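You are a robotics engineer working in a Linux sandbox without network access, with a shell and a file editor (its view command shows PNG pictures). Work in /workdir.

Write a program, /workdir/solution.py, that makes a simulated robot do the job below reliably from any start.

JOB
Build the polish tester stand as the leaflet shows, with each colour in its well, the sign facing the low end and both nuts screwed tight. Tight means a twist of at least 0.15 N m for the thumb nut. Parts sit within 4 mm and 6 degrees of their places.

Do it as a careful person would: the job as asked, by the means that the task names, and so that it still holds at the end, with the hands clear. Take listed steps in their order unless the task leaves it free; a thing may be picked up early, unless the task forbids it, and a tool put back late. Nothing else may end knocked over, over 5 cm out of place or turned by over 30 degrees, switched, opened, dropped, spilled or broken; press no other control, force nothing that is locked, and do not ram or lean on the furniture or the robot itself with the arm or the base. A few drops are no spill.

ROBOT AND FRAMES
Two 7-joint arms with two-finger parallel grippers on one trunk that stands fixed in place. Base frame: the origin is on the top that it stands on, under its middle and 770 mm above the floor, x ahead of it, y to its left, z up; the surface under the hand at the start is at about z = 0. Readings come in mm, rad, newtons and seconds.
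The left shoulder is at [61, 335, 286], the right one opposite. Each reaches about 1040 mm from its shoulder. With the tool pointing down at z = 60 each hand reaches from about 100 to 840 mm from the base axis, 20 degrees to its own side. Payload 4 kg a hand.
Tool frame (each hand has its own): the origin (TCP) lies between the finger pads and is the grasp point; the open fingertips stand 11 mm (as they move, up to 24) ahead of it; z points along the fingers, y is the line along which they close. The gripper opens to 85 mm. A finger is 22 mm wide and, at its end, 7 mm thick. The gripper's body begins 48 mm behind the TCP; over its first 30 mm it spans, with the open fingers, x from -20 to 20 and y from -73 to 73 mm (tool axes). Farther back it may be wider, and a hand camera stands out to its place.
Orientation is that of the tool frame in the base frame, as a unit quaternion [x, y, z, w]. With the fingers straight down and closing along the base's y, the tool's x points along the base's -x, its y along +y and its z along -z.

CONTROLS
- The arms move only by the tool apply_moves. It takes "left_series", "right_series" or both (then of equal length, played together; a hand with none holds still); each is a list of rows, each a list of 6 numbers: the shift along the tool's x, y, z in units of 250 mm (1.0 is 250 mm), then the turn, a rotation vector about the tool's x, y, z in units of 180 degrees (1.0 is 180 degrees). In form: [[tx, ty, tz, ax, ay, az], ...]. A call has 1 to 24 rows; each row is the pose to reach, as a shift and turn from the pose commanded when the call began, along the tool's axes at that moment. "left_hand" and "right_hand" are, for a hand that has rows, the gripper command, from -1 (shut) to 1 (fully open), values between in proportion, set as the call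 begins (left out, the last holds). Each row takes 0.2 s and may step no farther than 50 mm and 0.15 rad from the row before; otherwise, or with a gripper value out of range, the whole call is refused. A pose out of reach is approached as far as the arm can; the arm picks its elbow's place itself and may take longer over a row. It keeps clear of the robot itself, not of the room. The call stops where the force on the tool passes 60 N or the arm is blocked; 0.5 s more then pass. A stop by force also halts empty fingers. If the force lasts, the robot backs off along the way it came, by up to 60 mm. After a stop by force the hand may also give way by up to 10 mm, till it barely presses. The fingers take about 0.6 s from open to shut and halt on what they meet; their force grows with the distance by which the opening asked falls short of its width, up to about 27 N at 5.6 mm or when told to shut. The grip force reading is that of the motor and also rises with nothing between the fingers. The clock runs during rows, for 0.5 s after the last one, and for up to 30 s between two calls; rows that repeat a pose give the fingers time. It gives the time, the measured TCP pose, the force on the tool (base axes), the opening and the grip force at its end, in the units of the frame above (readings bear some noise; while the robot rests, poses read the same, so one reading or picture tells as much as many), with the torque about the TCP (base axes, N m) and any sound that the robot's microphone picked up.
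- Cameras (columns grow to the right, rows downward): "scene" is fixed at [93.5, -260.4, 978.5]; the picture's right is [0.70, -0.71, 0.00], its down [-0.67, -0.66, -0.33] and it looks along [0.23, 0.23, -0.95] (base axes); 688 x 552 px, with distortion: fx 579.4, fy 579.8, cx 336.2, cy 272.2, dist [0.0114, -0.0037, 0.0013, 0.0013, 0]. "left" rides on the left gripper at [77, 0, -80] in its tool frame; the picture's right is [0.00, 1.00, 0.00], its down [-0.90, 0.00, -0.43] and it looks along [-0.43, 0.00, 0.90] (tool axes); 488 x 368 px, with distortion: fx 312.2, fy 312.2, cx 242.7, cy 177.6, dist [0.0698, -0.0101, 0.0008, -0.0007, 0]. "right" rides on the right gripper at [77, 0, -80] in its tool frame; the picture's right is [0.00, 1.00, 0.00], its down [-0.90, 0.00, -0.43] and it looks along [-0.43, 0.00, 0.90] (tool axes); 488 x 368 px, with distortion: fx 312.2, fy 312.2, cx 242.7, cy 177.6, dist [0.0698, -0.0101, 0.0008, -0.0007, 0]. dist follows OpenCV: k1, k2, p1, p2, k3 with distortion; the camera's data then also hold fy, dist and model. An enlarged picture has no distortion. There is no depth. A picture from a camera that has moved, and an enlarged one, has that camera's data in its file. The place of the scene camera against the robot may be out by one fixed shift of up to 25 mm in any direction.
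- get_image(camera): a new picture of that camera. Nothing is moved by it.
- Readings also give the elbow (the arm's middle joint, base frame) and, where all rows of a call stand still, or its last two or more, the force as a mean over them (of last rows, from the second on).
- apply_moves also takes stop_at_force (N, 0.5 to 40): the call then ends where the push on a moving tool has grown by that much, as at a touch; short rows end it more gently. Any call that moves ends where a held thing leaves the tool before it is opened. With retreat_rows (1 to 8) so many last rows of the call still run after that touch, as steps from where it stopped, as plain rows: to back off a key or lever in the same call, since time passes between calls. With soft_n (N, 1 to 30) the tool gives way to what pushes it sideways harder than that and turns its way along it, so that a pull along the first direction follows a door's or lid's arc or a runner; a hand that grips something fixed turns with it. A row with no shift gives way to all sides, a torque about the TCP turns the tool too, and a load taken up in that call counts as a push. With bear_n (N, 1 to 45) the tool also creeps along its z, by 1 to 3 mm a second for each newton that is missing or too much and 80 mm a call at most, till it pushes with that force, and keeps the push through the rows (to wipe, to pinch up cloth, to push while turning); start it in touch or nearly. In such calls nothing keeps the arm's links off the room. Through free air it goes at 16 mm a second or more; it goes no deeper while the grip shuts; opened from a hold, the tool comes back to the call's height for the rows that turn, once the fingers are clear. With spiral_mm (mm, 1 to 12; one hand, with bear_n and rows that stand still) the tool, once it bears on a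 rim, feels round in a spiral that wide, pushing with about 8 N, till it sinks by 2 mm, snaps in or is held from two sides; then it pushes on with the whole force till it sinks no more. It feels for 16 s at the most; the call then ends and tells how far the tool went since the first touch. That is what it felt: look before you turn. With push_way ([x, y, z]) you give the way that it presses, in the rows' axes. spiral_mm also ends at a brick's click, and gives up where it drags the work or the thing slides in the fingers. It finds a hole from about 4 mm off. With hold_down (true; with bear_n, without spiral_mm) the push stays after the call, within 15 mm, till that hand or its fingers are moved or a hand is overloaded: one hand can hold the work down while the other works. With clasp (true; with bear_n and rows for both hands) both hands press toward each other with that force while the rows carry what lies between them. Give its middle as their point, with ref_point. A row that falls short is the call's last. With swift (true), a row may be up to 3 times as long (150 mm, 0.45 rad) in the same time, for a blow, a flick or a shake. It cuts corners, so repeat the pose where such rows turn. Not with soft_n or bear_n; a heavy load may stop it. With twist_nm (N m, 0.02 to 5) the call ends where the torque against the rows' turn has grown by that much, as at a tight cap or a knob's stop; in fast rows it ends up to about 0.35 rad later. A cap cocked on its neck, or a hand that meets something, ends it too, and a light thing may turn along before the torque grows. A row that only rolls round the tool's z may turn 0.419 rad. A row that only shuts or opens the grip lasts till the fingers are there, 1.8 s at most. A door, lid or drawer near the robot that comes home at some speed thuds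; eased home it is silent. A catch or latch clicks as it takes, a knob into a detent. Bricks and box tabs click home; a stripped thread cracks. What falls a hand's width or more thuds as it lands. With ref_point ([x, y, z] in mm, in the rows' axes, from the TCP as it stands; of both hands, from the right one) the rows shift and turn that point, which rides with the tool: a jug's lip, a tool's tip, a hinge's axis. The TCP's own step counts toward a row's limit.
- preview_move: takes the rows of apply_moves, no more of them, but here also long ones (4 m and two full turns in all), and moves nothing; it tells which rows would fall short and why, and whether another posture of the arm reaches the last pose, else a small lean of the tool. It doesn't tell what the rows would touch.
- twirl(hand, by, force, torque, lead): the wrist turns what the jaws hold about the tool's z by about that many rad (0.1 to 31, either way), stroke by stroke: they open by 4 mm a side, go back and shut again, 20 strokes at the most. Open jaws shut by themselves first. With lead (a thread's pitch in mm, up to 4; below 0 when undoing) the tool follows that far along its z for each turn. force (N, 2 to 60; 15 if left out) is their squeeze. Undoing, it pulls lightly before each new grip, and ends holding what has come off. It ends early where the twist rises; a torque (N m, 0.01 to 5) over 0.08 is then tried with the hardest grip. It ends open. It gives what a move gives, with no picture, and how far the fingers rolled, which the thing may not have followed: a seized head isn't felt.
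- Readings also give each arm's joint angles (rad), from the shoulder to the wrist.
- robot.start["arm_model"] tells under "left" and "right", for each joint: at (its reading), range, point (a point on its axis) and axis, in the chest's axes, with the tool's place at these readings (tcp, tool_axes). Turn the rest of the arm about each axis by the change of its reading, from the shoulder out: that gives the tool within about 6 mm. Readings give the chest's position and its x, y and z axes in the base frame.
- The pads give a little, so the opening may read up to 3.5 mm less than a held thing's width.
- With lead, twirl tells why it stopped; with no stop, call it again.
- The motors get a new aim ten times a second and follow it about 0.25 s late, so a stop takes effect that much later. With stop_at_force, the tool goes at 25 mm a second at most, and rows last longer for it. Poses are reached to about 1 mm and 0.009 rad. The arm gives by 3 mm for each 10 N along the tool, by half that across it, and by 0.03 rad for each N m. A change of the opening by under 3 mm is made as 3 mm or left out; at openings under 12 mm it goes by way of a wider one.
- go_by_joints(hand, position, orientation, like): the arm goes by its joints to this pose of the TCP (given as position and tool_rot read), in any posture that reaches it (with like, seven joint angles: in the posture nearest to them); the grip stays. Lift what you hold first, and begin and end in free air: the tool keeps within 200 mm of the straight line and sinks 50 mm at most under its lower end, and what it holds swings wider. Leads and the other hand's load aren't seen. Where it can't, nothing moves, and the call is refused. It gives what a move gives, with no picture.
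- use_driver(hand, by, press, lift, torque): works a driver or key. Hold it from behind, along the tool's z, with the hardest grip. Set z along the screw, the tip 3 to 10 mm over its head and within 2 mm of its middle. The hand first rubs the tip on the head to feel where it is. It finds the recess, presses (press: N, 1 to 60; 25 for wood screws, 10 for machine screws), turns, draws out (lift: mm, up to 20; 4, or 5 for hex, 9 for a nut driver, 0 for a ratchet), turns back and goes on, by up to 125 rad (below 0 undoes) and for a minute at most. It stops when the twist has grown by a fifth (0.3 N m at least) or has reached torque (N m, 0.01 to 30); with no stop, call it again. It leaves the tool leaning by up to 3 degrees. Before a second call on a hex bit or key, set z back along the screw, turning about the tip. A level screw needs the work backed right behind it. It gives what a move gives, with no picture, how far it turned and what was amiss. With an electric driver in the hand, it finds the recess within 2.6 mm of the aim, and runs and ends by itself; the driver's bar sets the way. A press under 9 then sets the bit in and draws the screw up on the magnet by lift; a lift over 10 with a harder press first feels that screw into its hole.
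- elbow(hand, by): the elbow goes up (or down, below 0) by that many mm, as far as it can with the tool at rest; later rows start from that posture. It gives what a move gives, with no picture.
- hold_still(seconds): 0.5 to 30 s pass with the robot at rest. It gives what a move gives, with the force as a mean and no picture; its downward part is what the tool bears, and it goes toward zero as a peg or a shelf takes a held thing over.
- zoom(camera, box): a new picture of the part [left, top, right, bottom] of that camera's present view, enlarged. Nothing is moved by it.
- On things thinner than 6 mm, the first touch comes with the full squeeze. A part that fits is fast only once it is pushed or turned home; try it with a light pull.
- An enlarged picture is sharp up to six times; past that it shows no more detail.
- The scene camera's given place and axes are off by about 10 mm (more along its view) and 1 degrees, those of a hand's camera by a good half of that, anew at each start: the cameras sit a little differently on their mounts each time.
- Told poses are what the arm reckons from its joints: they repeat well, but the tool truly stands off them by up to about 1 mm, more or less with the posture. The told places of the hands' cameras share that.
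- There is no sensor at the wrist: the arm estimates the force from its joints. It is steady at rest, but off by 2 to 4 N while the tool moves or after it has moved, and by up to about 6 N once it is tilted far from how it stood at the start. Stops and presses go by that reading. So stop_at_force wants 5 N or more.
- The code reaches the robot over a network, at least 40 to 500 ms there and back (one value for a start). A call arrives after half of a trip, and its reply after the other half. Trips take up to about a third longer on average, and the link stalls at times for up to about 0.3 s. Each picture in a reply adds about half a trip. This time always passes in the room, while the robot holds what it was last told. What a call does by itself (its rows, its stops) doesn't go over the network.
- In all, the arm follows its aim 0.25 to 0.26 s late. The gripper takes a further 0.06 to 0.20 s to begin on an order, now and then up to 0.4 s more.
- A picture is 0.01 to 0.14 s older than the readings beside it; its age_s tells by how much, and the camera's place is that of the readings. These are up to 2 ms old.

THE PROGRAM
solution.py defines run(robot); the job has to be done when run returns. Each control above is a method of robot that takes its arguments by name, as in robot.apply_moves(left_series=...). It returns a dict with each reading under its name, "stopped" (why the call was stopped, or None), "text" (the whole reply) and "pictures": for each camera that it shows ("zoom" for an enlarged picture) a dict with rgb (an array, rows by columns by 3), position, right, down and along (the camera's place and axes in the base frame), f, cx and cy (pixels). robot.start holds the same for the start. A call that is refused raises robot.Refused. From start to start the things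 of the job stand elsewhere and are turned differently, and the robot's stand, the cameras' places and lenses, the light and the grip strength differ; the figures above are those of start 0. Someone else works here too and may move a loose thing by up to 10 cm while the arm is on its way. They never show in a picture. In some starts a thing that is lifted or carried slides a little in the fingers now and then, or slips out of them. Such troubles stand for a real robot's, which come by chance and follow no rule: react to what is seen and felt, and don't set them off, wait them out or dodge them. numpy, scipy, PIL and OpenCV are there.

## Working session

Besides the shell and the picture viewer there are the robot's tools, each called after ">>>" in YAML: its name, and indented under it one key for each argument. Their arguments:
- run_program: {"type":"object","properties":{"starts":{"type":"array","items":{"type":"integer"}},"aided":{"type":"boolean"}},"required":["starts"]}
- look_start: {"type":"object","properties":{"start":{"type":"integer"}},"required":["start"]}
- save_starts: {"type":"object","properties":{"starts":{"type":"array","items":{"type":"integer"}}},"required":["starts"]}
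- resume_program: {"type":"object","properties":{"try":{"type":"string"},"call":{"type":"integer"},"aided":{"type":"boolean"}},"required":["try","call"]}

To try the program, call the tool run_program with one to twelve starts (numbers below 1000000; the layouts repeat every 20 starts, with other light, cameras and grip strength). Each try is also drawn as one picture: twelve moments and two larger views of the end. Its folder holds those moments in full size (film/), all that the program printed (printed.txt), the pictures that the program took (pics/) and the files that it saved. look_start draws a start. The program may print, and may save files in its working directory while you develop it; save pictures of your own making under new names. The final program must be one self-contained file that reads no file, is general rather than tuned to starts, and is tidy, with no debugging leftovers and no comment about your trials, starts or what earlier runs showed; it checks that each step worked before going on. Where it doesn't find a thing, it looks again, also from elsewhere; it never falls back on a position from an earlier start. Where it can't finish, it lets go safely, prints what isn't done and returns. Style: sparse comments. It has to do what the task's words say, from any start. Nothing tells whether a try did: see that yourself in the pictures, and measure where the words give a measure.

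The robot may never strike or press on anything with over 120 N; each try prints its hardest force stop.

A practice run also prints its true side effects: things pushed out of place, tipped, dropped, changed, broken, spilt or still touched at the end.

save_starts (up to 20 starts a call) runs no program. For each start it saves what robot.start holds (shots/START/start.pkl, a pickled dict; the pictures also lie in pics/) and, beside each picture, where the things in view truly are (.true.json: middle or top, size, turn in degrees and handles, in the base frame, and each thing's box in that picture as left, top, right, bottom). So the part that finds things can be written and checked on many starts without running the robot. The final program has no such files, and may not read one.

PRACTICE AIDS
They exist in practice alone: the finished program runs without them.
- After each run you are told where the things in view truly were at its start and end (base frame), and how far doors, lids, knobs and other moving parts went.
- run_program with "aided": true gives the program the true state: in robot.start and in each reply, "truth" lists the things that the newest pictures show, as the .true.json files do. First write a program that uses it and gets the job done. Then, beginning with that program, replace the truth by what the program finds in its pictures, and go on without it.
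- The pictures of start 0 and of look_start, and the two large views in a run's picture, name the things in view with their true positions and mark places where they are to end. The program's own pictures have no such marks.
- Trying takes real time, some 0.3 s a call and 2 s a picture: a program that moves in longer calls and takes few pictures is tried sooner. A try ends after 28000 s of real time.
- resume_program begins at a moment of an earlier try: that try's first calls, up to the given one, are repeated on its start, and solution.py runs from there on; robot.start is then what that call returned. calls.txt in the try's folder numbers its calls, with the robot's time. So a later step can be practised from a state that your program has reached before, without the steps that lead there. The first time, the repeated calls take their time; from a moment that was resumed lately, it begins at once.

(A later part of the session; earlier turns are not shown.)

```bash
cd /workdir && cat src/h_job.py
```

```text
# ---------------------------------------------------------------- getting about

GLANCES = np.array([rz(roll) @ DOWN @ ry(pitch) @ rx(lean) for roll in rad(np.arange(0, 360, 15))
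                    for pitch in rad(np.arange(-3, 4) * 12.7) for lean in rad(np.arange(-3, 4) * 12.7)])
SIDESTEPS = np.concatenate([np.zeros((1, 3))] + [r * ring(12) for r in range(8, 100, 8)])
DETOURS = np.array(sorted((p + z * UP for p in 2 * SIDESTEPS for z in range(0, 181, 30)), key=np.linalg.norm))
POSTS = np.array([distance * unit(d + 0.62 * UP) for d in ring(24)[1:11] for distance in (430, 530, 640)])


class Unfinished(Exception):
    """The job can't go on."""


class Mover:
    def __init__(self, robot):
        self.robot, self.scene = robot, Scene()
        self.arms = [Arm(robot, hand) for hand in HANDS]

    def other(self, arm):
        return self.arms[arm is self.arms[0]]

    def nearer(self, p):
        """The arm that reaches a point with more ease."""
        return min(self.arms, key=lambda arm: abs(np.linalg.norm((p - arm.shoulder)[:2]) - 400) + 60 * arm.watching)

    def ceiling(self, arm):
        """The height above which a hand may travel."""
        return 32 + max([FLOOR_Z + STUD_Z] + [b.heights[1] for b in self.scene.known(self.scene.leaflet, arm.held)])

    def is_open_air(self, arm, T):
        fixtures = self.scene.fixtures()
        load = clearance(carry(T @ arm.grasp, arm.held.shape.skin), 12, fixtures) if arm.held else 60
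        return min(room_for(arm, [T], 85.0, 0.0, fixtures), load) > 10

    def eased(self, arm, T, shifts):
        """Pose T with the first of these shifts that brings it within reach and into open air."""
        poses = np.repeat(T[None], len(shifts), 0)
        poses[:, :3, 3] += shifts
        slack = arm.solve(poses)[1]
        return next((P for P in poses[slack > min(0.02, slack.max() - 0.01)] if self.is_open_air(arm, P)), T)

    def column(self, arm, T):
        """The way up from pose T to above everything, as straight as the arm's reach allows."""
        rise = self.ceiling(arm) - arm.lowest(T)
        path, steps = [T], int(np.ceil(max(rise - 1, 0) / 45))
        for _ in range(steps):
            path.append(self.eased(arm, at(z=rise / steps) @ path[-1], SIDESTEPS))
        return path

    def aloft(self, arm, T):
        return self.column(arm, T)[-1]

    def route(self, arm, start, goal):
        """The paths up, across above everything, and down."""
        up, down = self.column(arm, start), self.column(arm, goal)[::-1]
        across = [self.eased(arm, at(z=max(0, self.ceiling(arm) - arm.lowest(T))) @ T, DETOURS) for T in arm.sweep(up[-1], down[0])[1:-1]]
        return up, across + down[:1], down

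    def follow(self, arm, route, gap):
        up, across, down = route
        if arm.is_cramped:
            if len(up) > 1:
                arm.go(up)
            arm.straighten()
            up = up[-1:]
        arm.watching = False
        arm.go(up, across, down, gap=gap, brisk=len(up) == len(down) == 1)

    def travel(self, arm, goal, gap=None):
        """Takes a hand to a pose. The other arm gets out of the way first."""
        route, other = self.route(arm, arm.T, goal), self.other(arm)
        path = sum(route, [])
        if spacing(arm, path, other, [other.T]) < 25:
            self.park(other, path)
        self.follow(arm, route, gap)

    def vantage(self, arm, target, distance, along=None, twist=None, aim=-0.2, tries=400):
        """A pose from which the camera has the target in view, looking along a direction if one is given, or None."""
        eye = arm.camera @ arm.mount
        poses, rays = GLANCES.copy(), GLANCES[:, :3, :3] @ eye[:3, :3] @ unit([0, aim, 1])
        poses[:, :3, 3] = target - distance * rays - poses[:, :3, :3] @ eye[:3, 3]
        farther = np.maximum(0, self.ceiling(arm) - arm.lowest(poses)) / np.maximum(-rays[:, 2], 0.1)
        poses[:, :3, 3] -= farther[:, None] * rays
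        joints, slack = arm.solve(poses)
        cost = farther / 400 + 0.3 * np.abs(joints[:, 6] - (arm.joints[6] if twist is None else twist)) + 0.03 / (np.abs(slack) + 0.01)
        cost += 1.5 * np.arccos(np.clip(-poses[:, 2, 2], -1, 1)) if along is None else 4 * np.linalg.norm(rays - unit(along), axis=1)
        return next((poses[k] for k in np.argsort(cost)[:tries] if slack[k] > 0.04 and self.is_open_air(arm, poses[k])), None)

    def behold(self, arm, target, distance, points=None, **wishes):
        """Goes to where a target can be seen from and takes a picture."""
        T = self.vantage(arm, np.asarray(target, float), distance, **wishes)
        if T is None:
            raise Setback("there is nowhere to look at it from")
        self.travel(arm, T)
        return arm.look(points, 30.0)

    def merit_as_watcher(self, arm, T, path, axis):
        """How well an idle arm at pose T keeps clear of the other one's path and looks at the stand along a level axis."""
        ray = self.scene.centre - place(T @ arm.camera, (0, 0, 0))
        facing = 0.75 if axis is None else min(0.75, abs(unit(ray[:2]) @ axis[:2]))
        return min(spacing(arm, [T], self.other(arm), path), 50) / 30 + facing

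    def park(self, arm, path=(), axis=None):
        """Takes an idle arm to a post at its own side, with its camera on the stand."""
        other, posts = self.other(arm), []
        path = [other.T, *path]
        for offset in POSTS * (1, arm.side, 1):
            T = self.vantage(arm, self.scene.centre, np.linalg.norm(offset), -offset, twist=0, aim=0.35, tries=20)
            if T is not None:
                effort = np.linalg.norm(offset) + 0.3 * abs(offset[0]) + 0.2 * apart(arm.T, T)[0]
                posts.append((self.merit_as_watcher(arm, T, path, axis) - effort / 2000, T))
        routes = []
        for merit, T in sorted(posts, key=lambda post: -post[0])[:5]:
            route = self.route(arm, arm.T, T)
            routes.append((merit + min(spacing(arm, route[1], other, [other.T]), 20) / 20, route))
        if not routes:
            raise Setback(f"there is nowhere for the {arm.hand} arm to wait")
        self.follow(arm, max(routes, key=lambda way: way[0])[1], None if arm.held else 85)
        arm.watching, arm.axis = True, axis

    def post_watcher(self, arm, path, axis):
        """Has the other arm watch the stand, along a level axis if one is given, while this one follows a path."""
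        other = self.other(arm)
        if other.watching:
            tried = axis is None or (other.axis is not None and abs(other.axis @ axis) > 0.95)
            if self.merit_as_watcher(other, other.T, path, None if tried else axis) > 2.2:
                return
        self.park(other, path, axis)

    def withdraw(self):
        """Backs the hands off from whatever they are close to."""
        for arm in self.arms:
            if arm.lowest(arm.T) < self.ceiling(arm) - 20:
                with suppress(Setback):
                    arm.go(at(z=25) @ arm.T if arm.held else arm.T @ at(z=-25))


# ---------------------------------------------------------------- looking for things

class Looker(Mover):
    def survey(self):
        scene = self.scene
        wide = [self.behold(arm, (310, 265 * arm.side - 35, 0), 540, along=-UP, twist=0, aim=0) for arm in self.arms[::-1]]
        for _ in range(3):
            scene.base.T = search(wide, [Body(BASE, UPRIGHT, "brown")], headings_for(BASE, UPRIGHT), (100, -300), (520, 300), count=1)[0][1]
            x, y, _ = scene.base.middle
            close = []
            for arm in self.arms:
                wide.append(self.behold(arm, (330, y + 260 * arm.side - 30, 0), 540, along=-UP, twist=arm.side * QUARTER, aim=0))
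                for twist in arm.side * np.array([QUARTER, 0, -QUARTER]):
                    close.append(self.behold(arm, (x, y, FLOOR_Z), 335, scene.base.points, along=-UP, twist=twist, aim=-0.05))
            wide.append(self.behold(arm, (x + 170, y - 40, 0), 520, along=(0.25, 0.1, -1), twist=0, aim=0))
            if self.calibrate(wide, close):
                break
        else:
            raise Unfinished("the base or its gold strip wasn't found")
        scene.find_all(wide)
        for y in (-330, 330, 0):
            if any(b.T is None for b in [scene.leaflet, *scene.boards, *scene.parts]):
                arm = self.nearer(np.array([400, y, 0]))
                wide.append(self.behold(arm, (340, y, 0), 560, along=-UP, twist=-arm.side * QUARTER, aim=0))
                scene.find_all(wide)

    def calibrate(self, wide, close):
        """Finds how the cameras sit on the hands, and which way the base faces. Tells if that worked."""
        base, pairs = self.scene.base, []
        for view in close:
            seen = sight_base(view, base.T)
            pairs += [(view, base, *pair[2:]) for pair in pair_edges([view], [seen], [], 0.5)] if seen else []
        if any(sum(pair[0].arm is arm for pair in pairs) < 2 for arm in self.arms):
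            return False
        groups = [[v for v in wide + close if v.arm is arm] for arm in self.arms]
        mounts = [Freedom(views, [v.told for v in views], (4, 4, 10), 0.4) for views in groups]
        freedoms = [*mounts, Freedom([base], base.T, (20, 20, 0.3), (0.05, 0.05, 5)), *(Freedom([v], v.told, 0.4, 0.08) for v in wide + close)]
        for trust in (100, 10, 1):
            adjust(pairs, freedoms, trust=trust)
        fit(wide + close, [base], freedoms, reaches=(3, 2, 1, 0.6))
        for arm, mount in zip(self.arms, mounts):
            arm.mount = pose(mount.moved[:3], turn(mount.moved[3:])) @ arm.mount
        for view in wide + close:
            view.T = view.told @ view.arm.mount
        front, back = (np.mean([gold_strip(v, base.T @ rz(a)) for v in close]) for a in (0, np.pi))
        base.T = base.T @ rz(np.pi * (back > front))
        return agreement(close, base, within=1.0)[0] > 0.45 and abs(front - back) > 0.04

    def circle(self, target, distance):
        """Pictures of a place from above and from three sides."""
        arm = self.nearer(target)
        rays = [-UP] + [0.7 * d - UP for d in ring(3) * (-1, arm.side, 1)]
        return [self.behold(arm, target, distance, along=ray, aim=-0.1) for ray in rays]

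    def seek(self, part):
        """Looks for a part round where it was last, lying in any way, then all over the table."""
        scene, (x, y, _) = self.scene, self.scene.base.middle
        if part.last is not None:
            target = np.r_[np.clip(part.last[:2], (130, -540), (560, 540)), 30]
            scene.rediscover(part, self.circle(target, 400), target)
        for target in (x, y, 0), (310, y - 290, 0), (310, y + 270, 0), (200, 0, 0), (500, y - 250, 0), (500, y + 250, 0):
            if part.T is None:
                arm = self.nearer(np.array(target))
                scene.locate(part, [self.behold(arm, target, 500, along=(0, s / 5, -1), twist=s * QUARTER, aim=-0.1) for s in (arm.side, -arm.side)])
                if part.T is not None:
                    target = part.middle
                    scene.rediscover(part, self.circle(target, 360), target)
        if part.T is None:
            raise Setback("it wasn't found")

    def find_stand(self, arm):
        for twist in (None, -arm.side * QUARTER, arm.side * QUARTER):
            if self.scene.follow_stand(self.behold(arm, self.scene.base.middle, 480, twist=twist)):
                return
        raise Setback("the stand isn't where it was")

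    def read_sign(self, sign):
        """Looks at the sign's faces till it has seen the lettering, and turns its frame to suit."""
        faces = [sign.T, sign.T @ rz(np.pi)]
        for k in 2 * sorted((0, 1), key=lambda k: faces[k][0, 1] + 3 * faces[k][2, 1]):
            arm = self.nearer(sign.middle)
            view = self.behold(arm, sign.middle, 330, sign.points, along=0.6 * faces[k][:3, 1] - UP, aim=-0.05)
            trial = Body(SIGN, faces[k])
            if self.scene.settle(trial, [view], self.scene.known(sign, self.scene.leaflet)) < 0.3:
                sign.forget()
                raise Setback("it isn't where it was")
            if place(inv(trial.T), view.T[:3, 3])[1] < -40 and lettering(view, trial.T) > 35:
                sign.T = trial.T
                return
        raise Setback("its lettering wasn't seen")

    def both_views(self, arm, points):
        """Close pictures of some points at the stand from the working hand and the watching one. The stand is fitted to them."""
        own = arm.look(points, 25.0)
        shown = self.scene.fit_stand([own], 4.0)
        far = self.other(arm).look(points, 35.0)
        far.blinds += [arm.fingers, Body(HAND, arm.T)]
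        self.scene.line_up(far)
        if shown is not None and shown < 0.3:
            raise Setback("the stand doesn't look as expected")
        return [own, far]

    def inspect(self):
        """Looks the stand over from all sides. Parts that don't sit as they should no longer count as fitted."""
        scene = self.scene
        views = self.circle(scene.base.middle + 60 * UP, 440)
        if not scene.follow_stand(views[0]):
            self.find_stand(views[0].arm)
        for view in views:
            scene.line_up(view)
        for part in scene.stand[1:]:
            if not scene.verify(part, views):
                print(f"{part.name}: it doesn't sit in its place")


# ---------------------------------------------------------------- the job

# How far above its seat a part meets what takes it.
ENTRY = {SIDE: 14.0, BRACE: 36.0, TRAY: 14.0, BOTTLE: 12.0, SIGN: 19.0, NUT: 11.0}
# How a side enters its slot, one end first: shift across and along, height of that end over the rim, slant in degrees.
LEAD_IN = [(0, 2.5, 3, 2), (0, 2.5, -0.5, 2), (0, 2.5, -2.5, 2)] + [(x, 2.5, -2.5, 2) for x in (2, 4, 2, 0, -2, -4, -2, 0, 1.5, 0)]
LEAD_IN += [(0, 0, -2.5, 2), (0, -1.5, -2.5, 2), (0, -1.5, -4.5, 2), (0, -1.5, -7, 2), (0, -1, -7, 1), (0, 0, -7, 0)]
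STROKE, TIGHT = rad(110), 0.3


def shortfall(part, seat):
    """How far the higher end of a part is above its seat."""
    return (part.points - carry(seat, part.shape.edges[:, 0]))[:, 2].max()


def watch_axis(part, tool):
    """The direction from which a long part's slide between the fingers shows."""
    return None if part.shape in ROUND else unit(tool[:3, 1] * (1, 1, 0))


class Job(Looker):
    # ---- taking and leaving

    def choose(self, part, final):
        """The next pick and place for a part: on its way to its seat, or else just out of the way."""
        scene, shape = self.scene, part.shape
        allowed = (lambda G: G[:, 2, 2] < -0.999) if shape is NUT and final else None
        way = lambda goals, spots: plan(self.arms, shape, part.T, goals, spots, scene.obstacles(part), allowed)
        if final:
            leg = way([scene.seat(part)], []) or way([scene.seat(part)], scene.spots_for(part))
        else:
            leg = way(scene.spots_for(part), [])
        if leg is None:
            part.forget()
            raise Setback("there is no way to take it")
        leg.final &= final
        return leg

    def take(self, part, final=True):
        scene, shape = self.scene, part.shape
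        if shape is SIGN and final:
            self.read_sign(part)
        leg = self.choose(part, final)
        arm, before = leg.arm, part.T
        far = self.behold(arm, part.middle, 330, twist=arm.solve(leg.start @ leg.G)[0][6])
        scene.update(far)
        if part.T is None or scene.settle(part, [far], scene.known(part, scene.leaflet)) < 0.2:
            part.T = before
            part.forget()
            raise Setback("it isn't where it was")
        if np.linalg.norm(part.middle - place(before, shape.middle)) > 25:
            raise Setback("it has been moved")
        leg = self.choose(part, final)
        arm, gap = leg.arm, opening(leg.width)
        if leg.final:
            self.post_watcher(arm, sum(self.route(arm, leg.start @ leg.G, leg.end @ leg.G), []), watch_axis(part, leg.end @ leg.G))
        self.travel(arm, leg.start @ leg.G @ at(z=-BACK), gap)
        if scene.study(part, [far, arm.look(part.points)]) < 0.35:
            part.forget()
            raise Setback("it doesn't look as expected")
        T = nearest_twin(shape, part.T, leg.start)
        tool = T @ leg.G
        if apart(T, leg.start)[1] > 0.25 or room_for(arm, stations(tool), gap, leg.width, scene.obstacles(part)) < 0:
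            raise Setback("it lies otherwise than it seemed")
        arm.go(tool @ at(z=-BACK * 0.75))
        if arm.feel(tool, 9.0):
            raise Setback("the fingers met something")
        arm.grip(0)
        if abs(arm.gap - leg.width) > 4:
            arm.grip(gap)
            part.forget()
            raise Setback("the fingers didn't shut on it")
        arm.held, arm.grasp, arm.leg = part, inv(leg.G), leg
        arm.go(at(z=30) @ arm.T)

    def fit_load(self, arm, views):
        """Finds how the held part sits between the fingers, where it may have slid. Returns how well its edges agree."""
        share = self.scene.refit(arm.held, views, arm.T @ at(z=6))
        arm.grasp = inv(arm.T) @ arm.held.T
        return share

    def can_leave(self, arm, T):
        """Whether the arm can set its load down at pose T and get away."""
        tool = T @ inv(arm.grasp)
        poses, width = stations(tool), arm.leg.width
        return arm.solve(poses[:3])[1].min() > -0.03 and room_for(arm, poses, opening(width), width, self.scene.obstacles(arm.held)) > -0.5

    def release(self, arm):
        arm.held = None
        arm.grip(opening(arm.leg.width))
        arm.go(arm.T @ at(z=-BACK))

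    def put_down(self, arm):
        """Leaves the held part on a free spot."""
        scene, part = self.scene, arm.held
        spots = [] if arm.leg.final or arm.leg.end is None else [arm.leg.end]
        spots += [twin for T in scene.spots_for(part) for twin in twins(part.shape, T)]
        T = next((T for T in spots if self.can_leave(arm, T)), None)
        if T is None:
            raise Unfinished(f"there is nowhere to put the {part.name} down")
        arm.leg.final, arm.leg.end = False, None
        self.travel(arm, self.aloft(arm, T @ inv(arm.grasp)))
        scene.update(arm.look(), part)
        if not self.can_leave(arm, T) or clearance(carry(T, part.shape.skin), 0, scene.known(part)) < 5:
            raise Setback("the spot isn't free")
        self.travel(arm, at(z=25) @ T @ inv(arm.grasp))
        self.fit_load(arm, [arm.look(part.points)])
        arm.go(at(z=8) @ T @ inv(arm.grasp))
        arm.feel(at(z=-2) @ T @ inv(arm.grasp), 6.0, 1.5)
        if part.T[2, 3] - T[2, 3] > 5:
            raise Setback("it met something on its way down")
        self.release(arm)
        part.T = T
        if scene.settle(part, [arm.look(part.points, 25.0)], scene.known(part, scene.leaflet)) < 0.3:
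            part.forget()

    # ---- fitting parts

    def aim(self, arm):
        part = arm.held
        views = self.both_views(arm, np.r_[part.points, carry(self.scene.seat(part), part.shape.edges[:, 0])])
        if self.fit_load(arm, views) < 0.3:
            raise Setback("it doesn't look as expected between the fingers")

    def lower(self, arm, seat, entry, depth):
        """Brings the held part down to within some depth of its seat, working it in wherever it meets a rim."""
        part, tool, (across, along) = arm.held, seat @ inv(arm.grasp), self.scene.base.T[:3, :2].T
        if part.shape is SIDE:
            path = [seat @ at(x, y - 67, entry + z) @ rx(rad(a)) @ at(y=67) @ inv(arm.grasp) for x, y, z, a in LEAD_IN]
            arm.go(path[0])
            arm.play(path[1:], stop_at_force=12)
        else:
            arm.go(at(z=entry + 4) @ tool)
        for _ in range(5):
            arm.feel(at(z=-3) @ tool, 7.0, 2.0)
            short, sweeps = shortfall(part, seat), [3 * along, 3.5 * across]
            if part.shape is BRACE:
                sweeps = [2.5 * along, 4 * along] if short > 18 else [4 * across, 6 * across]
            if short < depth or part.shape is SIDE or not arm.wiggle(sweeps):
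                break
            tool = at(*((arm.T @ arm.grasp)[:2, 3] - seat[:2, 3])) @ seat @ inv(arm.grasp)

    def insert(self, arm):
        scene, part, leg = self.scene, arm.held, arm.leg
        entry = ENTRY[part.shape] + 20 * (part.shape is TRAY and part.slot[1, 3] < 0)
        depth = 7.5 if part.shape is NUT else 3.0
        seat = lambda: nearest_twin(part.shape, scene.seat(part), leg.end)
        above = lambda z: at(z=z) @ seat() @ inv(arm.grasp)
        self.travel(arm, self.aloft(arm, above(entry)))
        view = arm.look()
        if not scene.follow_stand(view):
            self.find_stand(arm)
        scene.update(view, part)
        self.post_watcher(arm, self.column(arm, above(0)), watch_axis(part, above(0)))
        self.travel(arm, above(entry + 26))
        self.aim(arm)
        sure = np.dot(apart(arm.T, above(entry + 26)), (1, 150)) < 5
        for attempt in range(5):
            if not self.can_leave(arm, seat()):
                break
            if attempt or not sure:
                arm.go(at(z=max(0, entry + 9 - part.T[2, 3] + seat()[2, 3])) @ arm.T, above(entry + 9))
                self.aim(arm)
            self.lower(arm, seat(), entry, depth)
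            if shortfall(part, seat()) < depth + 3:
                self.aim(arm)
                if shortfall(part, seat()) < depth:
                    return
        arm.go(at(z=entry + 9) @ arm.T)
        leg.final, leg.end = False, None
        raise Setback("it doesn't go in from this grip")

    def screw(self, nut):
        """Turns a nut that sits on its stud, in strokes that keep clear of the sign, till it is tight. Returns the arm that did it."""
        scene, width = self.scene, HOLDS[NUT][0][2]
        gap, hold = width + 9, at(z=8 + fingertip(width)) @ DOWN
        arc = lambda G: np.array([scene.seat(nut) @ G @ rz(a) for a in np.linspace(-STROKE / 2, STROKE / 2, 6)])
        ease = lambda arm, G: (min(arm.solve(arc(G))[1].min(), 0.25) - 0.1 * arm.watching
                               + min(room_for(arm, arc(G), gap, width, scene.obstacles(nut)), 2) / 10)
        arm, G = max(((arm, hold @ rz(a)) for arm in self.arms for a in (0, np.pi)), key=lambda way: ease(*way))
        self.post_watcher(arm, self.column(arm, arc(G)[0]), None)
        for bout in range(6):
            hover = arc(G)[0] @ at(z=-BACK)
            if apart(arm.T, hover)[0] < BACK + 10 and arm.T[2, 2] < -0.99:
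                arm.go(arm.T @ at(z=-max(0, hover[2, 3] - arm.T[2, 3])), arm.sweep(arm.T, hover)[-1:], gap=gap)
            else:
                self.travel(arm, hover, gap)
            scene.refit(nut, self.both_views(arm, np.r_[nut.points, nut.points - 40 * UP]), nut.T)
            if not scene.is_home(nut):
                raise Setback("it isn't on its stud")
            poses = arc(G)
            arm.go(poses[0] @ at(z=-20))
            if arm.feel(poses[0], 9.0):
                raise Setback("the fingers met something")
            for _ in range(7):
                arm.grip(0)
                if abs(arm.gap - width) > 4:
                    arm.grip(gap)
                    raise Setback("the fingers didn't shut on it")
                if arm.play(list(poses[1:]), twist_nm=0.28):
                    arm.roll(poses[1], gap)
                    if arm.tighten(TIGHT if bout < 4 else 0.2):
                        arm.go(arm.T @ at(z=-BACK))
                        nut.T = scene.seat(nut)
                        return arm
                arm.roll(poses[0], gap)
        raise Setback("it doesn't get tight")

    def confirm(self, part, arm):
        """Checks in close pictures that a part sits in its place, and counts it to the stand."""
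        scene = self.scene
        if arm is None:
            arm = self.nearer(part.middle)
            self.travel(arm, self.vantage(arm, part.middle, 300))
            self.post_watcher(arm, [], watch_axis(part, part.T @ rz(QUARTER * (part.shape is SIDE))))
        if not scene.verify(part, self.both_views(arm, part.points)):
            raise Setback("it doesn't sit in its place")

    def advance(self, part):
        """Takes the next step toward having a part fitted."""
        scene = self.scene
        arm = next((arm for arm in self.arms if arm.held), None)
        if arm and arm.held is part and arm.leg.final:
            self.insert(arm)
            self.release(arm)
        elif arm:
            return self.put_down(arm)
        elif self.fallen:
            fallen, self.fallen = self.fallen, None
            near = np.linalg.norm((fallen.last - scene.base.middle)[:2]) < 230
            with suppress(Setback):
                self.seek(fallen)
            return self.inspect() if near else None
        elif part.T is None:
            return self.seek(part)
        elif not scene.is_home(part):
            stray = next((p for p in scene.parts if p is not part and scene.is_in_the_way(p)), None)
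            return self.take(stray or part, final=stray is None)
        self.confirm(part, self.screw(part) if part.shape is NUT else arm)

    def build(self):
        self.fallen, tries = None, Counter()
        while self.scene.base.T is None or not all(arm.mount[:3, 3].any() for arm in self.arms):
            self.attempt("survey", tries, self.survey)
        for _ in range(3):
            while todo := self.scene.todo():
                self.attempt(todo[0], tries, self.advance, todo[0])
            while not self.attempt("inspection", tries, self.inspect):
                pass
            if not self.scene.todo():
                return
        raise Unfinished("the stand doesn't pass its inspection")

    def attempt(self, what, tries, step, *arguments):
        """Runs a step and tells if it went through."""
        name = getattr(what, "name", what)
        tries[what] += 1
        if tries[what] > (30 if isinstance(what, Body) else 4):
            raise Unfinished(f"too many attempts for the {name}")
        try:
            step(*arguments)
            return True
        except (Setback, self.robot.Refused) as why:
            print(f"{name}: {why}")
            self.fallen = getattr(why, "part", self.fallen)
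            self.withdraw()
            return False

    def finish(self):
        """Lets go of whatever is still held and takes the hands clear."""
        for arm in self.arms:
            for _ in range(3):
                with suppress(Setback, Unfinished, self.robot.Refused):
                    if arm.held:
                        self.put_down(arm)
            with suppress(Setback, self.robot.Refused):
                if arm.held:
                    arm.feel(at(z=-arm.held.heights[0]) @ arm.T, 6.0, 20.0)
                    self.release(arm)
        for arm in self.arms:
            with suppress(Setback, self.robot.Refused):
                arm.go(self.column(arm, arm.T), gap=None if arm.held else opening(min(arm.gap, 71)))


def run(robot):
    job = Job(robot)
    try:
        job.build()
    except Unfinished as why:
        print(f"Stopped: {why}. Not fitted: {', '.join(part.name for part in job.scene.todo()) or 'nothing that was seen'}.")
    job.finish()
```

```bash
cd /workdir && cat src/a_geom.py src/b_shapes.py
```

```text
from collections import Counter
from contextlib import suppress
from functools import cached_property, lru_cache

import cv2
import numpy as np
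from scipy.ndimage import uniform_filter
from scipy.spatial.transform import Rotation
from scipy.stats import qmc

HANDS = ("left", "right")
UP = np.array([0.0, 0.0, 1.0])
rad = np.radians


# ---------------------------------------------------------------- geometry

def unit(v):
    v = np.asarray(v, float)
    return v / (np.linalg.norm(v, axis=-1, keepdims=True) + 1e-12)


def wrap(a):
    return (a + np.pi) % (2 * np.pi) - np.pi


def pose(p=(0, 0, 0), R=np.eye(3)):
    T = np.eye(4)
    T[:3, :3], T[:3, 3] = R, p
    return T


def turn(w):
    return Rotation.from_rotvec(w).as_matrix()


def turn_of(R):
    return Rotation.from_matrix(R[..., :3, :3]).as_rotvec()


def rx(a):
    return pose(R=turn([a, 0, 0]))


def ry(a):
    return pose(R=turn([0, a, 0]))


def rz(a):
    return pose(R=turn([0, 0, a]))


def at(x=0.0, y=0.0, z=0.0):
    return pose((x, y, z))


def inv(T):
    return pose(-T[:3, :3].T @ T[:3, 3], T[:3, :3].T)


def carry(T, P):
    """Points P (n, 3) taken through one pose or a stack of poses."""
    return np.asarray(P, float) @ np.swapaxes(T[..., :3, :3], -1, -2) + T[..., None, :3, 3]


def place(T, p):
    return T[:3, :3] @ np.asarray(p, float) + T[:3, 3]


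def heading(T):
    return np.arctan2(T[1, 0], T[0, 0])


def apart(A, B):
    """Distance (mm) and angle (rad) between two poses."""
    return np.linalg.norm(A[:3, 3] - B[:3, 3]), np.linalg.norm(turn_of(A[:3, :3].T @ B[:3, :3]))


def between(A, B, s):
    w = turn_of(A[:3, :3].T @ B[:3, :3])
    return pose(A[:3, 3] * (1 - s) + B[:3, 3] * s, A[:3, :3] @ turn(w * s))


def swing_to(a, b):
    """The smallest turn, as a rotation vector, that takes direction a to direction b."""
    n = np.cross(a, b)
    return unit(n) * np.arctan2(np.linalg.norm(n, axis=-1), np.sum(a * b, axis=-1))[..., None]


DOWN = rx(np.pi)


# ---------------------------------------------------------------- shapes (mm, origin under the part)

def box(x0, x1, y0, y1, z0, z1):
    return np.array([[x0, y0, z0], [x1, y1, z1]], float)


def mirrored(*boxes):
    return list(boxes) + [box(-b[1, 0], -b[0, 0], b[0, 1], b[1, 1], b[0, 2], b[1, 2]) for b in boxes]


def box_distance(P, B):
    """Signed distance of points (..., 3) from boxes (m, 2, 3), as (..., m)."""
    d = np.abs(P[..., None, :] - B.mean(1)) - (B[:, 1] - B[:, 0]) / 2
    return np.linalg.norm(np.maximum(d, 0), axis=-1) + np.minimum(d.max(-1), 0)


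def ring(n):
    a = np.arange(n) * 2 * np.pi / n
    return np.c_[np.cos(a), np.sin(a), np.zeros(n)]


class Shape:
    """Boxes, solids turned about an upright axis (x, y, [(radius, z), ...]) and round holes (x, y, z, radius, facing)."""

    def __init__(self, boxes=(), turned=(), holes=()):
        self.boxes = np.array(boxes, float).reshape(-1, 2, 3)
        self.turned = [(np.array([x, y, 0.0]), np.array(p, float)) for x, y, p in turned]
        self.holes = holes
        drums = [(c[0], c[1], (a[0] + b[0]) / 2, a[1], b[1]) for c, p in self.turned for a, b in zip(p, p[1:]) if b[1] > a[1]]
        self.drums = np.array(drums, float).reshape(-1, 5)
        self.hull = np.array([*self.boxes, *(box(x - r, x + r, y - r, y + r, a, b) for x, y, r, a, b in drums)])
        self.lo, self.hi = self.hull[:, 0].min(0), self.hull[:, 1].max(0)
        self.middle, self.radius = (self.lo + self.hi) / 2, np.linalg.norm(self.hi - self.lo) / 2

    def distance(self, P):
        x, y, r, a, b = self.drums.T
        u, v = np.hypot(P[..., :1] - x, P[..., 1:2] - y) - r, np.abs(P[..., 2:] - (a + b) / 2) - (b - a) / 2
        d = np.hypot(np.maximum(u, 0), np.maximum(v, 0)) + np.minimum(np.maximum(u, v), 0)
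        return np.concatenate([box_distance(P, self.boxes), d], -1).min(-1)

    @cached_property
    def edges(self):
        """Samples of the edges: place, direction and the normals of the two faces that meet there."""
        out, E = [], np.eye(3)
        for b in self.boxes:
            for k in range(3):
                i, j = (k + 1) % 3, (k + 2) % 3
                n = max(1, int((b[1, k] - b[0, k] - 2) / min(3, (b[1, k] - b[0, k]) / 5 + 0.5)))
                for si, sj in ((0, 0), (0, 1), (1, 0), (1, 1)):
                    P = np.zeros((n, 3))
                    P[:, k] = b[0, k] + 1 + (np.arange(n) + 0.5) / n * (b[1, k] - b[0, k] - 2)
                    P[:, i], P[:, j] = b[si, i], b[sj, j]
                    u, v = E[i] * (2 * si - 1), E[j] * (2 * sj - 1)
                    free = np.all([self.distance(P + 0.2 * w) > 0 for w in (u + v, u - v, v - u)], 0)
                    out += [(p, E[k], u, v) for p in P[free]]
        for x, y, z, r, facing in self.holes:
            out += [((x, y, z) + r * d, np.cross(UP, d), facing * UP, -d) for d in ring(int(16 + r))]
        for c, profile in self.turned:
            normals = self.profile_normals(profile)
            for (r, z), a, b in zip(profile[1:], normals, normals[1:]):
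                out += [(c + r * d + z * UP, np.cross(UP, d), a[0] * d + a[1] * UP, b[0] * d + b[1] * UP) for d in ring(int(12 + 2 * r))]
        return np.array(out)

    @staticmethod
    def profile_normals(profile):
        d = np.diff(profile, axis=0)
        return unit(np.c_[d[:, 1], -d[:, 0]])

    def outline(self, eye):
        """Edge samples that face an eye (in the shape's frame), the flanks of turned solids included."""
        E = self.edges
        facing = np.einsum("nkj,nj->nk", E[:, 2:], unit(eye - E[:, 0]))
        sharp = np.sum(E[:, 2] * E[:, 3], 1) < 0.65
        out = [E[(facing.max(1) > 0.05) & (sharp | (facing.min(1) < 0.05))]]
        for c, profile in self.turned:
            e = eye - c
            for a, b, n in zip(profile, profile[1:], self.profile_normals(profile)):
                cos = (a[0] * n[0] - (e[2] - a[1]) * n[1]) / (np.hypot(e[0], e[1]) * n[0] + 1e-9)
                if abs(cos) < 0.97 and b[1] - a[1] > 2:
                    k = int(np.linalg.norm(b - a) / 1.5)
                    S = a + (b - a) * ((np.arange(k) + 0.5) / k)[:, None]
                    for sign in (-1, 1):
                        angle = np.arctan2(e[1], e[0]) + sign * np.arccos(cos)
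                        d = np.array([np.cos(angle), np.sin(angle), 0])
                        along, normal = unit((b - a)[0] * d + (b - a)[1] * UP), n[0] * d + n[1] * UP
                        out.append(np.array([(c + r * d + z * UP, along, normal, normal) for r, z in S]))
        return np.concatenate(out)

    def hides(self, P, eye, grow=0.0):
        """Whether the shape stands between each point and the eye, all in its own frame."""
        D = eye - P
        D[np.abs(D) < 1e-6] = 1e-6
        hidden = np.zeros(len(P), bool)
        if len(self.boxes):
            a = (self.boxes[:, 0] - grow - P[:, None]) / D[:, None]
            b = (self.boxes[:, 1] + grow - P[:, None]) / D[:, None]
            near, far = np.minimum(a, b).max(-1), np.maximum(a, b).min(-1)
            hidden |= (np.minimum(far, 1) > np.maximum(near, 0)).any(1)
        for x, y, r, z0, z1 in self.drums:
            Q, DD = P[:, :2] - (x, y), (D[:, :2] ** 2).sum(1)
            mid = -(Q * D[:, :2]).sum(1) / DD
            half = np.sqrt(np.maximum(mid ** 2 - ((Q ** 2).sum(1) - (r + grow) ** 2) / DD, 0))
            a, b = (z0 - grow - P[:, 2]) / D[:, 2], (z1 + grow - P[:, 2]) / D[:, 2]
            hidden |= np.minimum(np.minimum(mid + half, np.maximum(a, b)), 1) > np.maximum(np.maximum(mid - half, np.minimum(a, b)), 0)
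        return hidden

    def silhouette(self):
        """Sets of points whose convex hulls together make up the shape."""
        corners = [np.array(np.meshgrid(*b.T)).reshape(3, -1).T for b in self.boxes]
        return corners + [np.r_[(x, y, a) + r * ring(10), (x, y, b) + r * ring(10)] for x, y, r, a, b in self.drums]

    @cached_property
    def skin(self):
        """Points spread just under the surface."""
        P = qmc.Halton(3, scramble=False).random(6000) * (self.hi - self.lo) + self.lo
        depth = -self.distance(P)
        return P[(depth > 1.5) & (depth < 5)][:70]


SPAN = 74.0          # slots, pegs and studs lie this far to each side of the stand's middle
WELLS, WELL_Z = (-45.0, 0.0, 45.0), 3.0
PEG_Y, STEP_Z = (-43.0, 9.0), (34.0, 68.0)
NOTCH_Y, NOTCH_Z, POST_Y, POST_Z, STUD_Z = 26.0, 40.7, 55.0, 150.0, 169.2
FLOOR_Z, RAIL_Z, BOARD_Z = 14.0, 28.0, 8.0

BASE = Shape([box(-99.3, 99.3, -81.4, 81.4, 0, 13.2)] + mirrored(
    box(59.6, 68.7, -75.8, 75.8, 13, RAIL_Z), box(79.4, 88.4, -75.8, 75.8, 13, RAIL_Z),
    box(68.7, 79.4, -75.8, -67.2, 13, RAIL_Z), box(68.7, 79.4, 67.2, 75.8, 13, RAIL_Z)))
SIDE = Shape(
    [box(-5, 5, -67, -17, 0, STEP_Z[0]), box(-5, 5, -17, 21.6, 0, STEP_Z[1]), box(-5, 5, 21.6, 30.4, 0, NOTCH_Z),
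     box(-5, 5, 30.4, 43, 0, STEP_Z[1]), box(-5, 5, 43, 67, 0, POST_Z)],
    [(0, y, [(3.5, z), (3.5, z + 12.2), (2.3, z + 14.4), (0, z + 14.4)]) for y, z in zip(PEG_Y, STEP_Z)]
    + [(0, POST_Y, [(3, POST_Z), (3, STUD_Z - 1), (2, STUD_Z), (0, STUD_Z)])])
BRACE = Shape([box(-88, 88, -4, 4, 8.2, 35), box(-68.3, 68.3, -4, 4, 0, 8.2)] + mirrored(box(79.7, 88, -4, 4, 0, 8.2)))
TRAY = Shape([box(-87, 87, -22, 22, 0, 15)],
             holes=[(x, 0, 15, 16.2, 1) for x in WELLS] + [(x, 0, z, 4, f) for x in (-SPAN, SPAN) for z, f in ((15, 1), (0, -1))])
SIGN = Shape([box(-87, 87, -11, 11, 0, 8), box(-40.2, 40.2, -4, 4, 8, 56)], holes=[(x, 0, 8, 4, 1) for x in (-SPAN, SPAN)])
BOTTLE = Shape(turned=[(0, 0, [(0, 0), (14.2, 0), (15.5, 1.5), (15.5, 29), (14.8, 32.5), (12.8, 35.8), (9.5, 38), (7, 38.5),
                               (7, 40), (9.2, 40), (8.8, 72), (0, 72)])])
NUT = Shape(turned=[(0, 0, [(0, 0), (7.8, 0), (7.8, 3), (12.6, 6), (12.8, 15), (10.8, 19.5), (0, 19.5)])], holes=[(0, 0, 0, 3.8, -1)])

BOARDS = Shape([box(-100, 100, -140, 140, 0, BOARD_Z)]), Shape([box(-120, 120, -130, 130, 0, BOARD_Z)])
LEAFLET = Shape([box(-210, 210, 0, 320, 0, 6)])
RACKS = {SIDE: Shape(mirrored(box(6, 14, -67, 67, 0, 13))),
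         BRACE: Shape(mirrored(box(24, 56, 4.5, 14, 0, 13), box(24, 56, -14, -4.5, 0, 13)))}

HAND = Shape([box(-22, 22, -66, 66, -95, -48), box(55, 100, -22, 22, -108, -66), box(-66, 0, -24, 24, -122, -70)],
             [(0, 0, [(0, -320), (46, -320), (46, -85), (0, -85)])])
SHOULDER_POST = Shape(turned=[(0, 0, [(0, 0), (52, 0), (52, 350), (0, 350)])])
MAST = Shape([box(-100, 88, -55, 55, 0, 110), box(-300, 15, -20, 20, 0, 1000)])
CLUTTER = Shape([box(-900, 900, 140, 600, 0, 345), box(-900, 900, 235, 600, 0, 620)])     # past a board's edge, at the table's ends
WALL = Shape([box(-900, 900, 0, 300, 0, 1000)])

# The ways a thing can lie on a level top, the usual one first.
UPRIGHT, QUARTER = np.eye(4), np.pi / 2
RESTS = {SIDE: [UPRIGHT, ry(QUARTER), ry(-QUARTER)],
         BRACE: [UPRIGHT, rx(QUARTER)],
         TRAY: [UPRIGHT, rx(QUARTER), rx(np.pi)],
         SIGN: [UPRIGHT, rx(rad(-98)), rx(rad(98))],
         BOTTLE: [UPRIGHT, ry(QUARTER), ry(rad(70)), ry(rad(50))],
         NUT: [UPRIGHT, ry(QUARTER), ry(np.pi)]}
ROUND, PLATES = (BOTTLE, NUT), (BASE, LEAFLET, *BOARDS)


def resting(shape, R):
    """The pose in which the shape, turned by R, rests on z = 0 with its middle over the origin."""
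    x, y, _ = place(R, shape.middle)
    return at(-x, -y, -carry(R, shape.edges[:, 0])[:, 2].min()) @ R


def nearest_twin(shape, T, like):
    """Of the poses that look the same as T, the one nearest to another."""
    M = T[:3, :3].T @ like[:3, :3]
    a = np.arctan2(M[1, 0] - M[0, 1], M[0, 0] + M[1, 1])
    return T if shape is SIDE else T @ rz(a if shape in ROUND else np.pi * (abs(a) > QUARTER))


class Body:
    """A shape at pose T, which is None while its place isn't known. A part's slot is where it belongs in the base's frame."""

    def __init__(self, shape, T=None, colour=None, name=None):
        self.shape, self.T, self.colour, self.name = shape, T, colour, name
        self.slot, self.mates, self.last = UPRIGHT, [], None

    @property
    def middle(self):
        return place(self.T, self.shape.middle)

    @property
    def frame(self):
        """Level axes at the body's middle."""
        return pose(self.middle)

    @property
    def points(self):
        return carry(self.T, self.shape.edges[:, 0])

    @property
    def heights(self):
        z = self.points[:, 2]
        return z.min(), z.max()

    def forget(self):
        self.last, self.T = self.middle, None
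```

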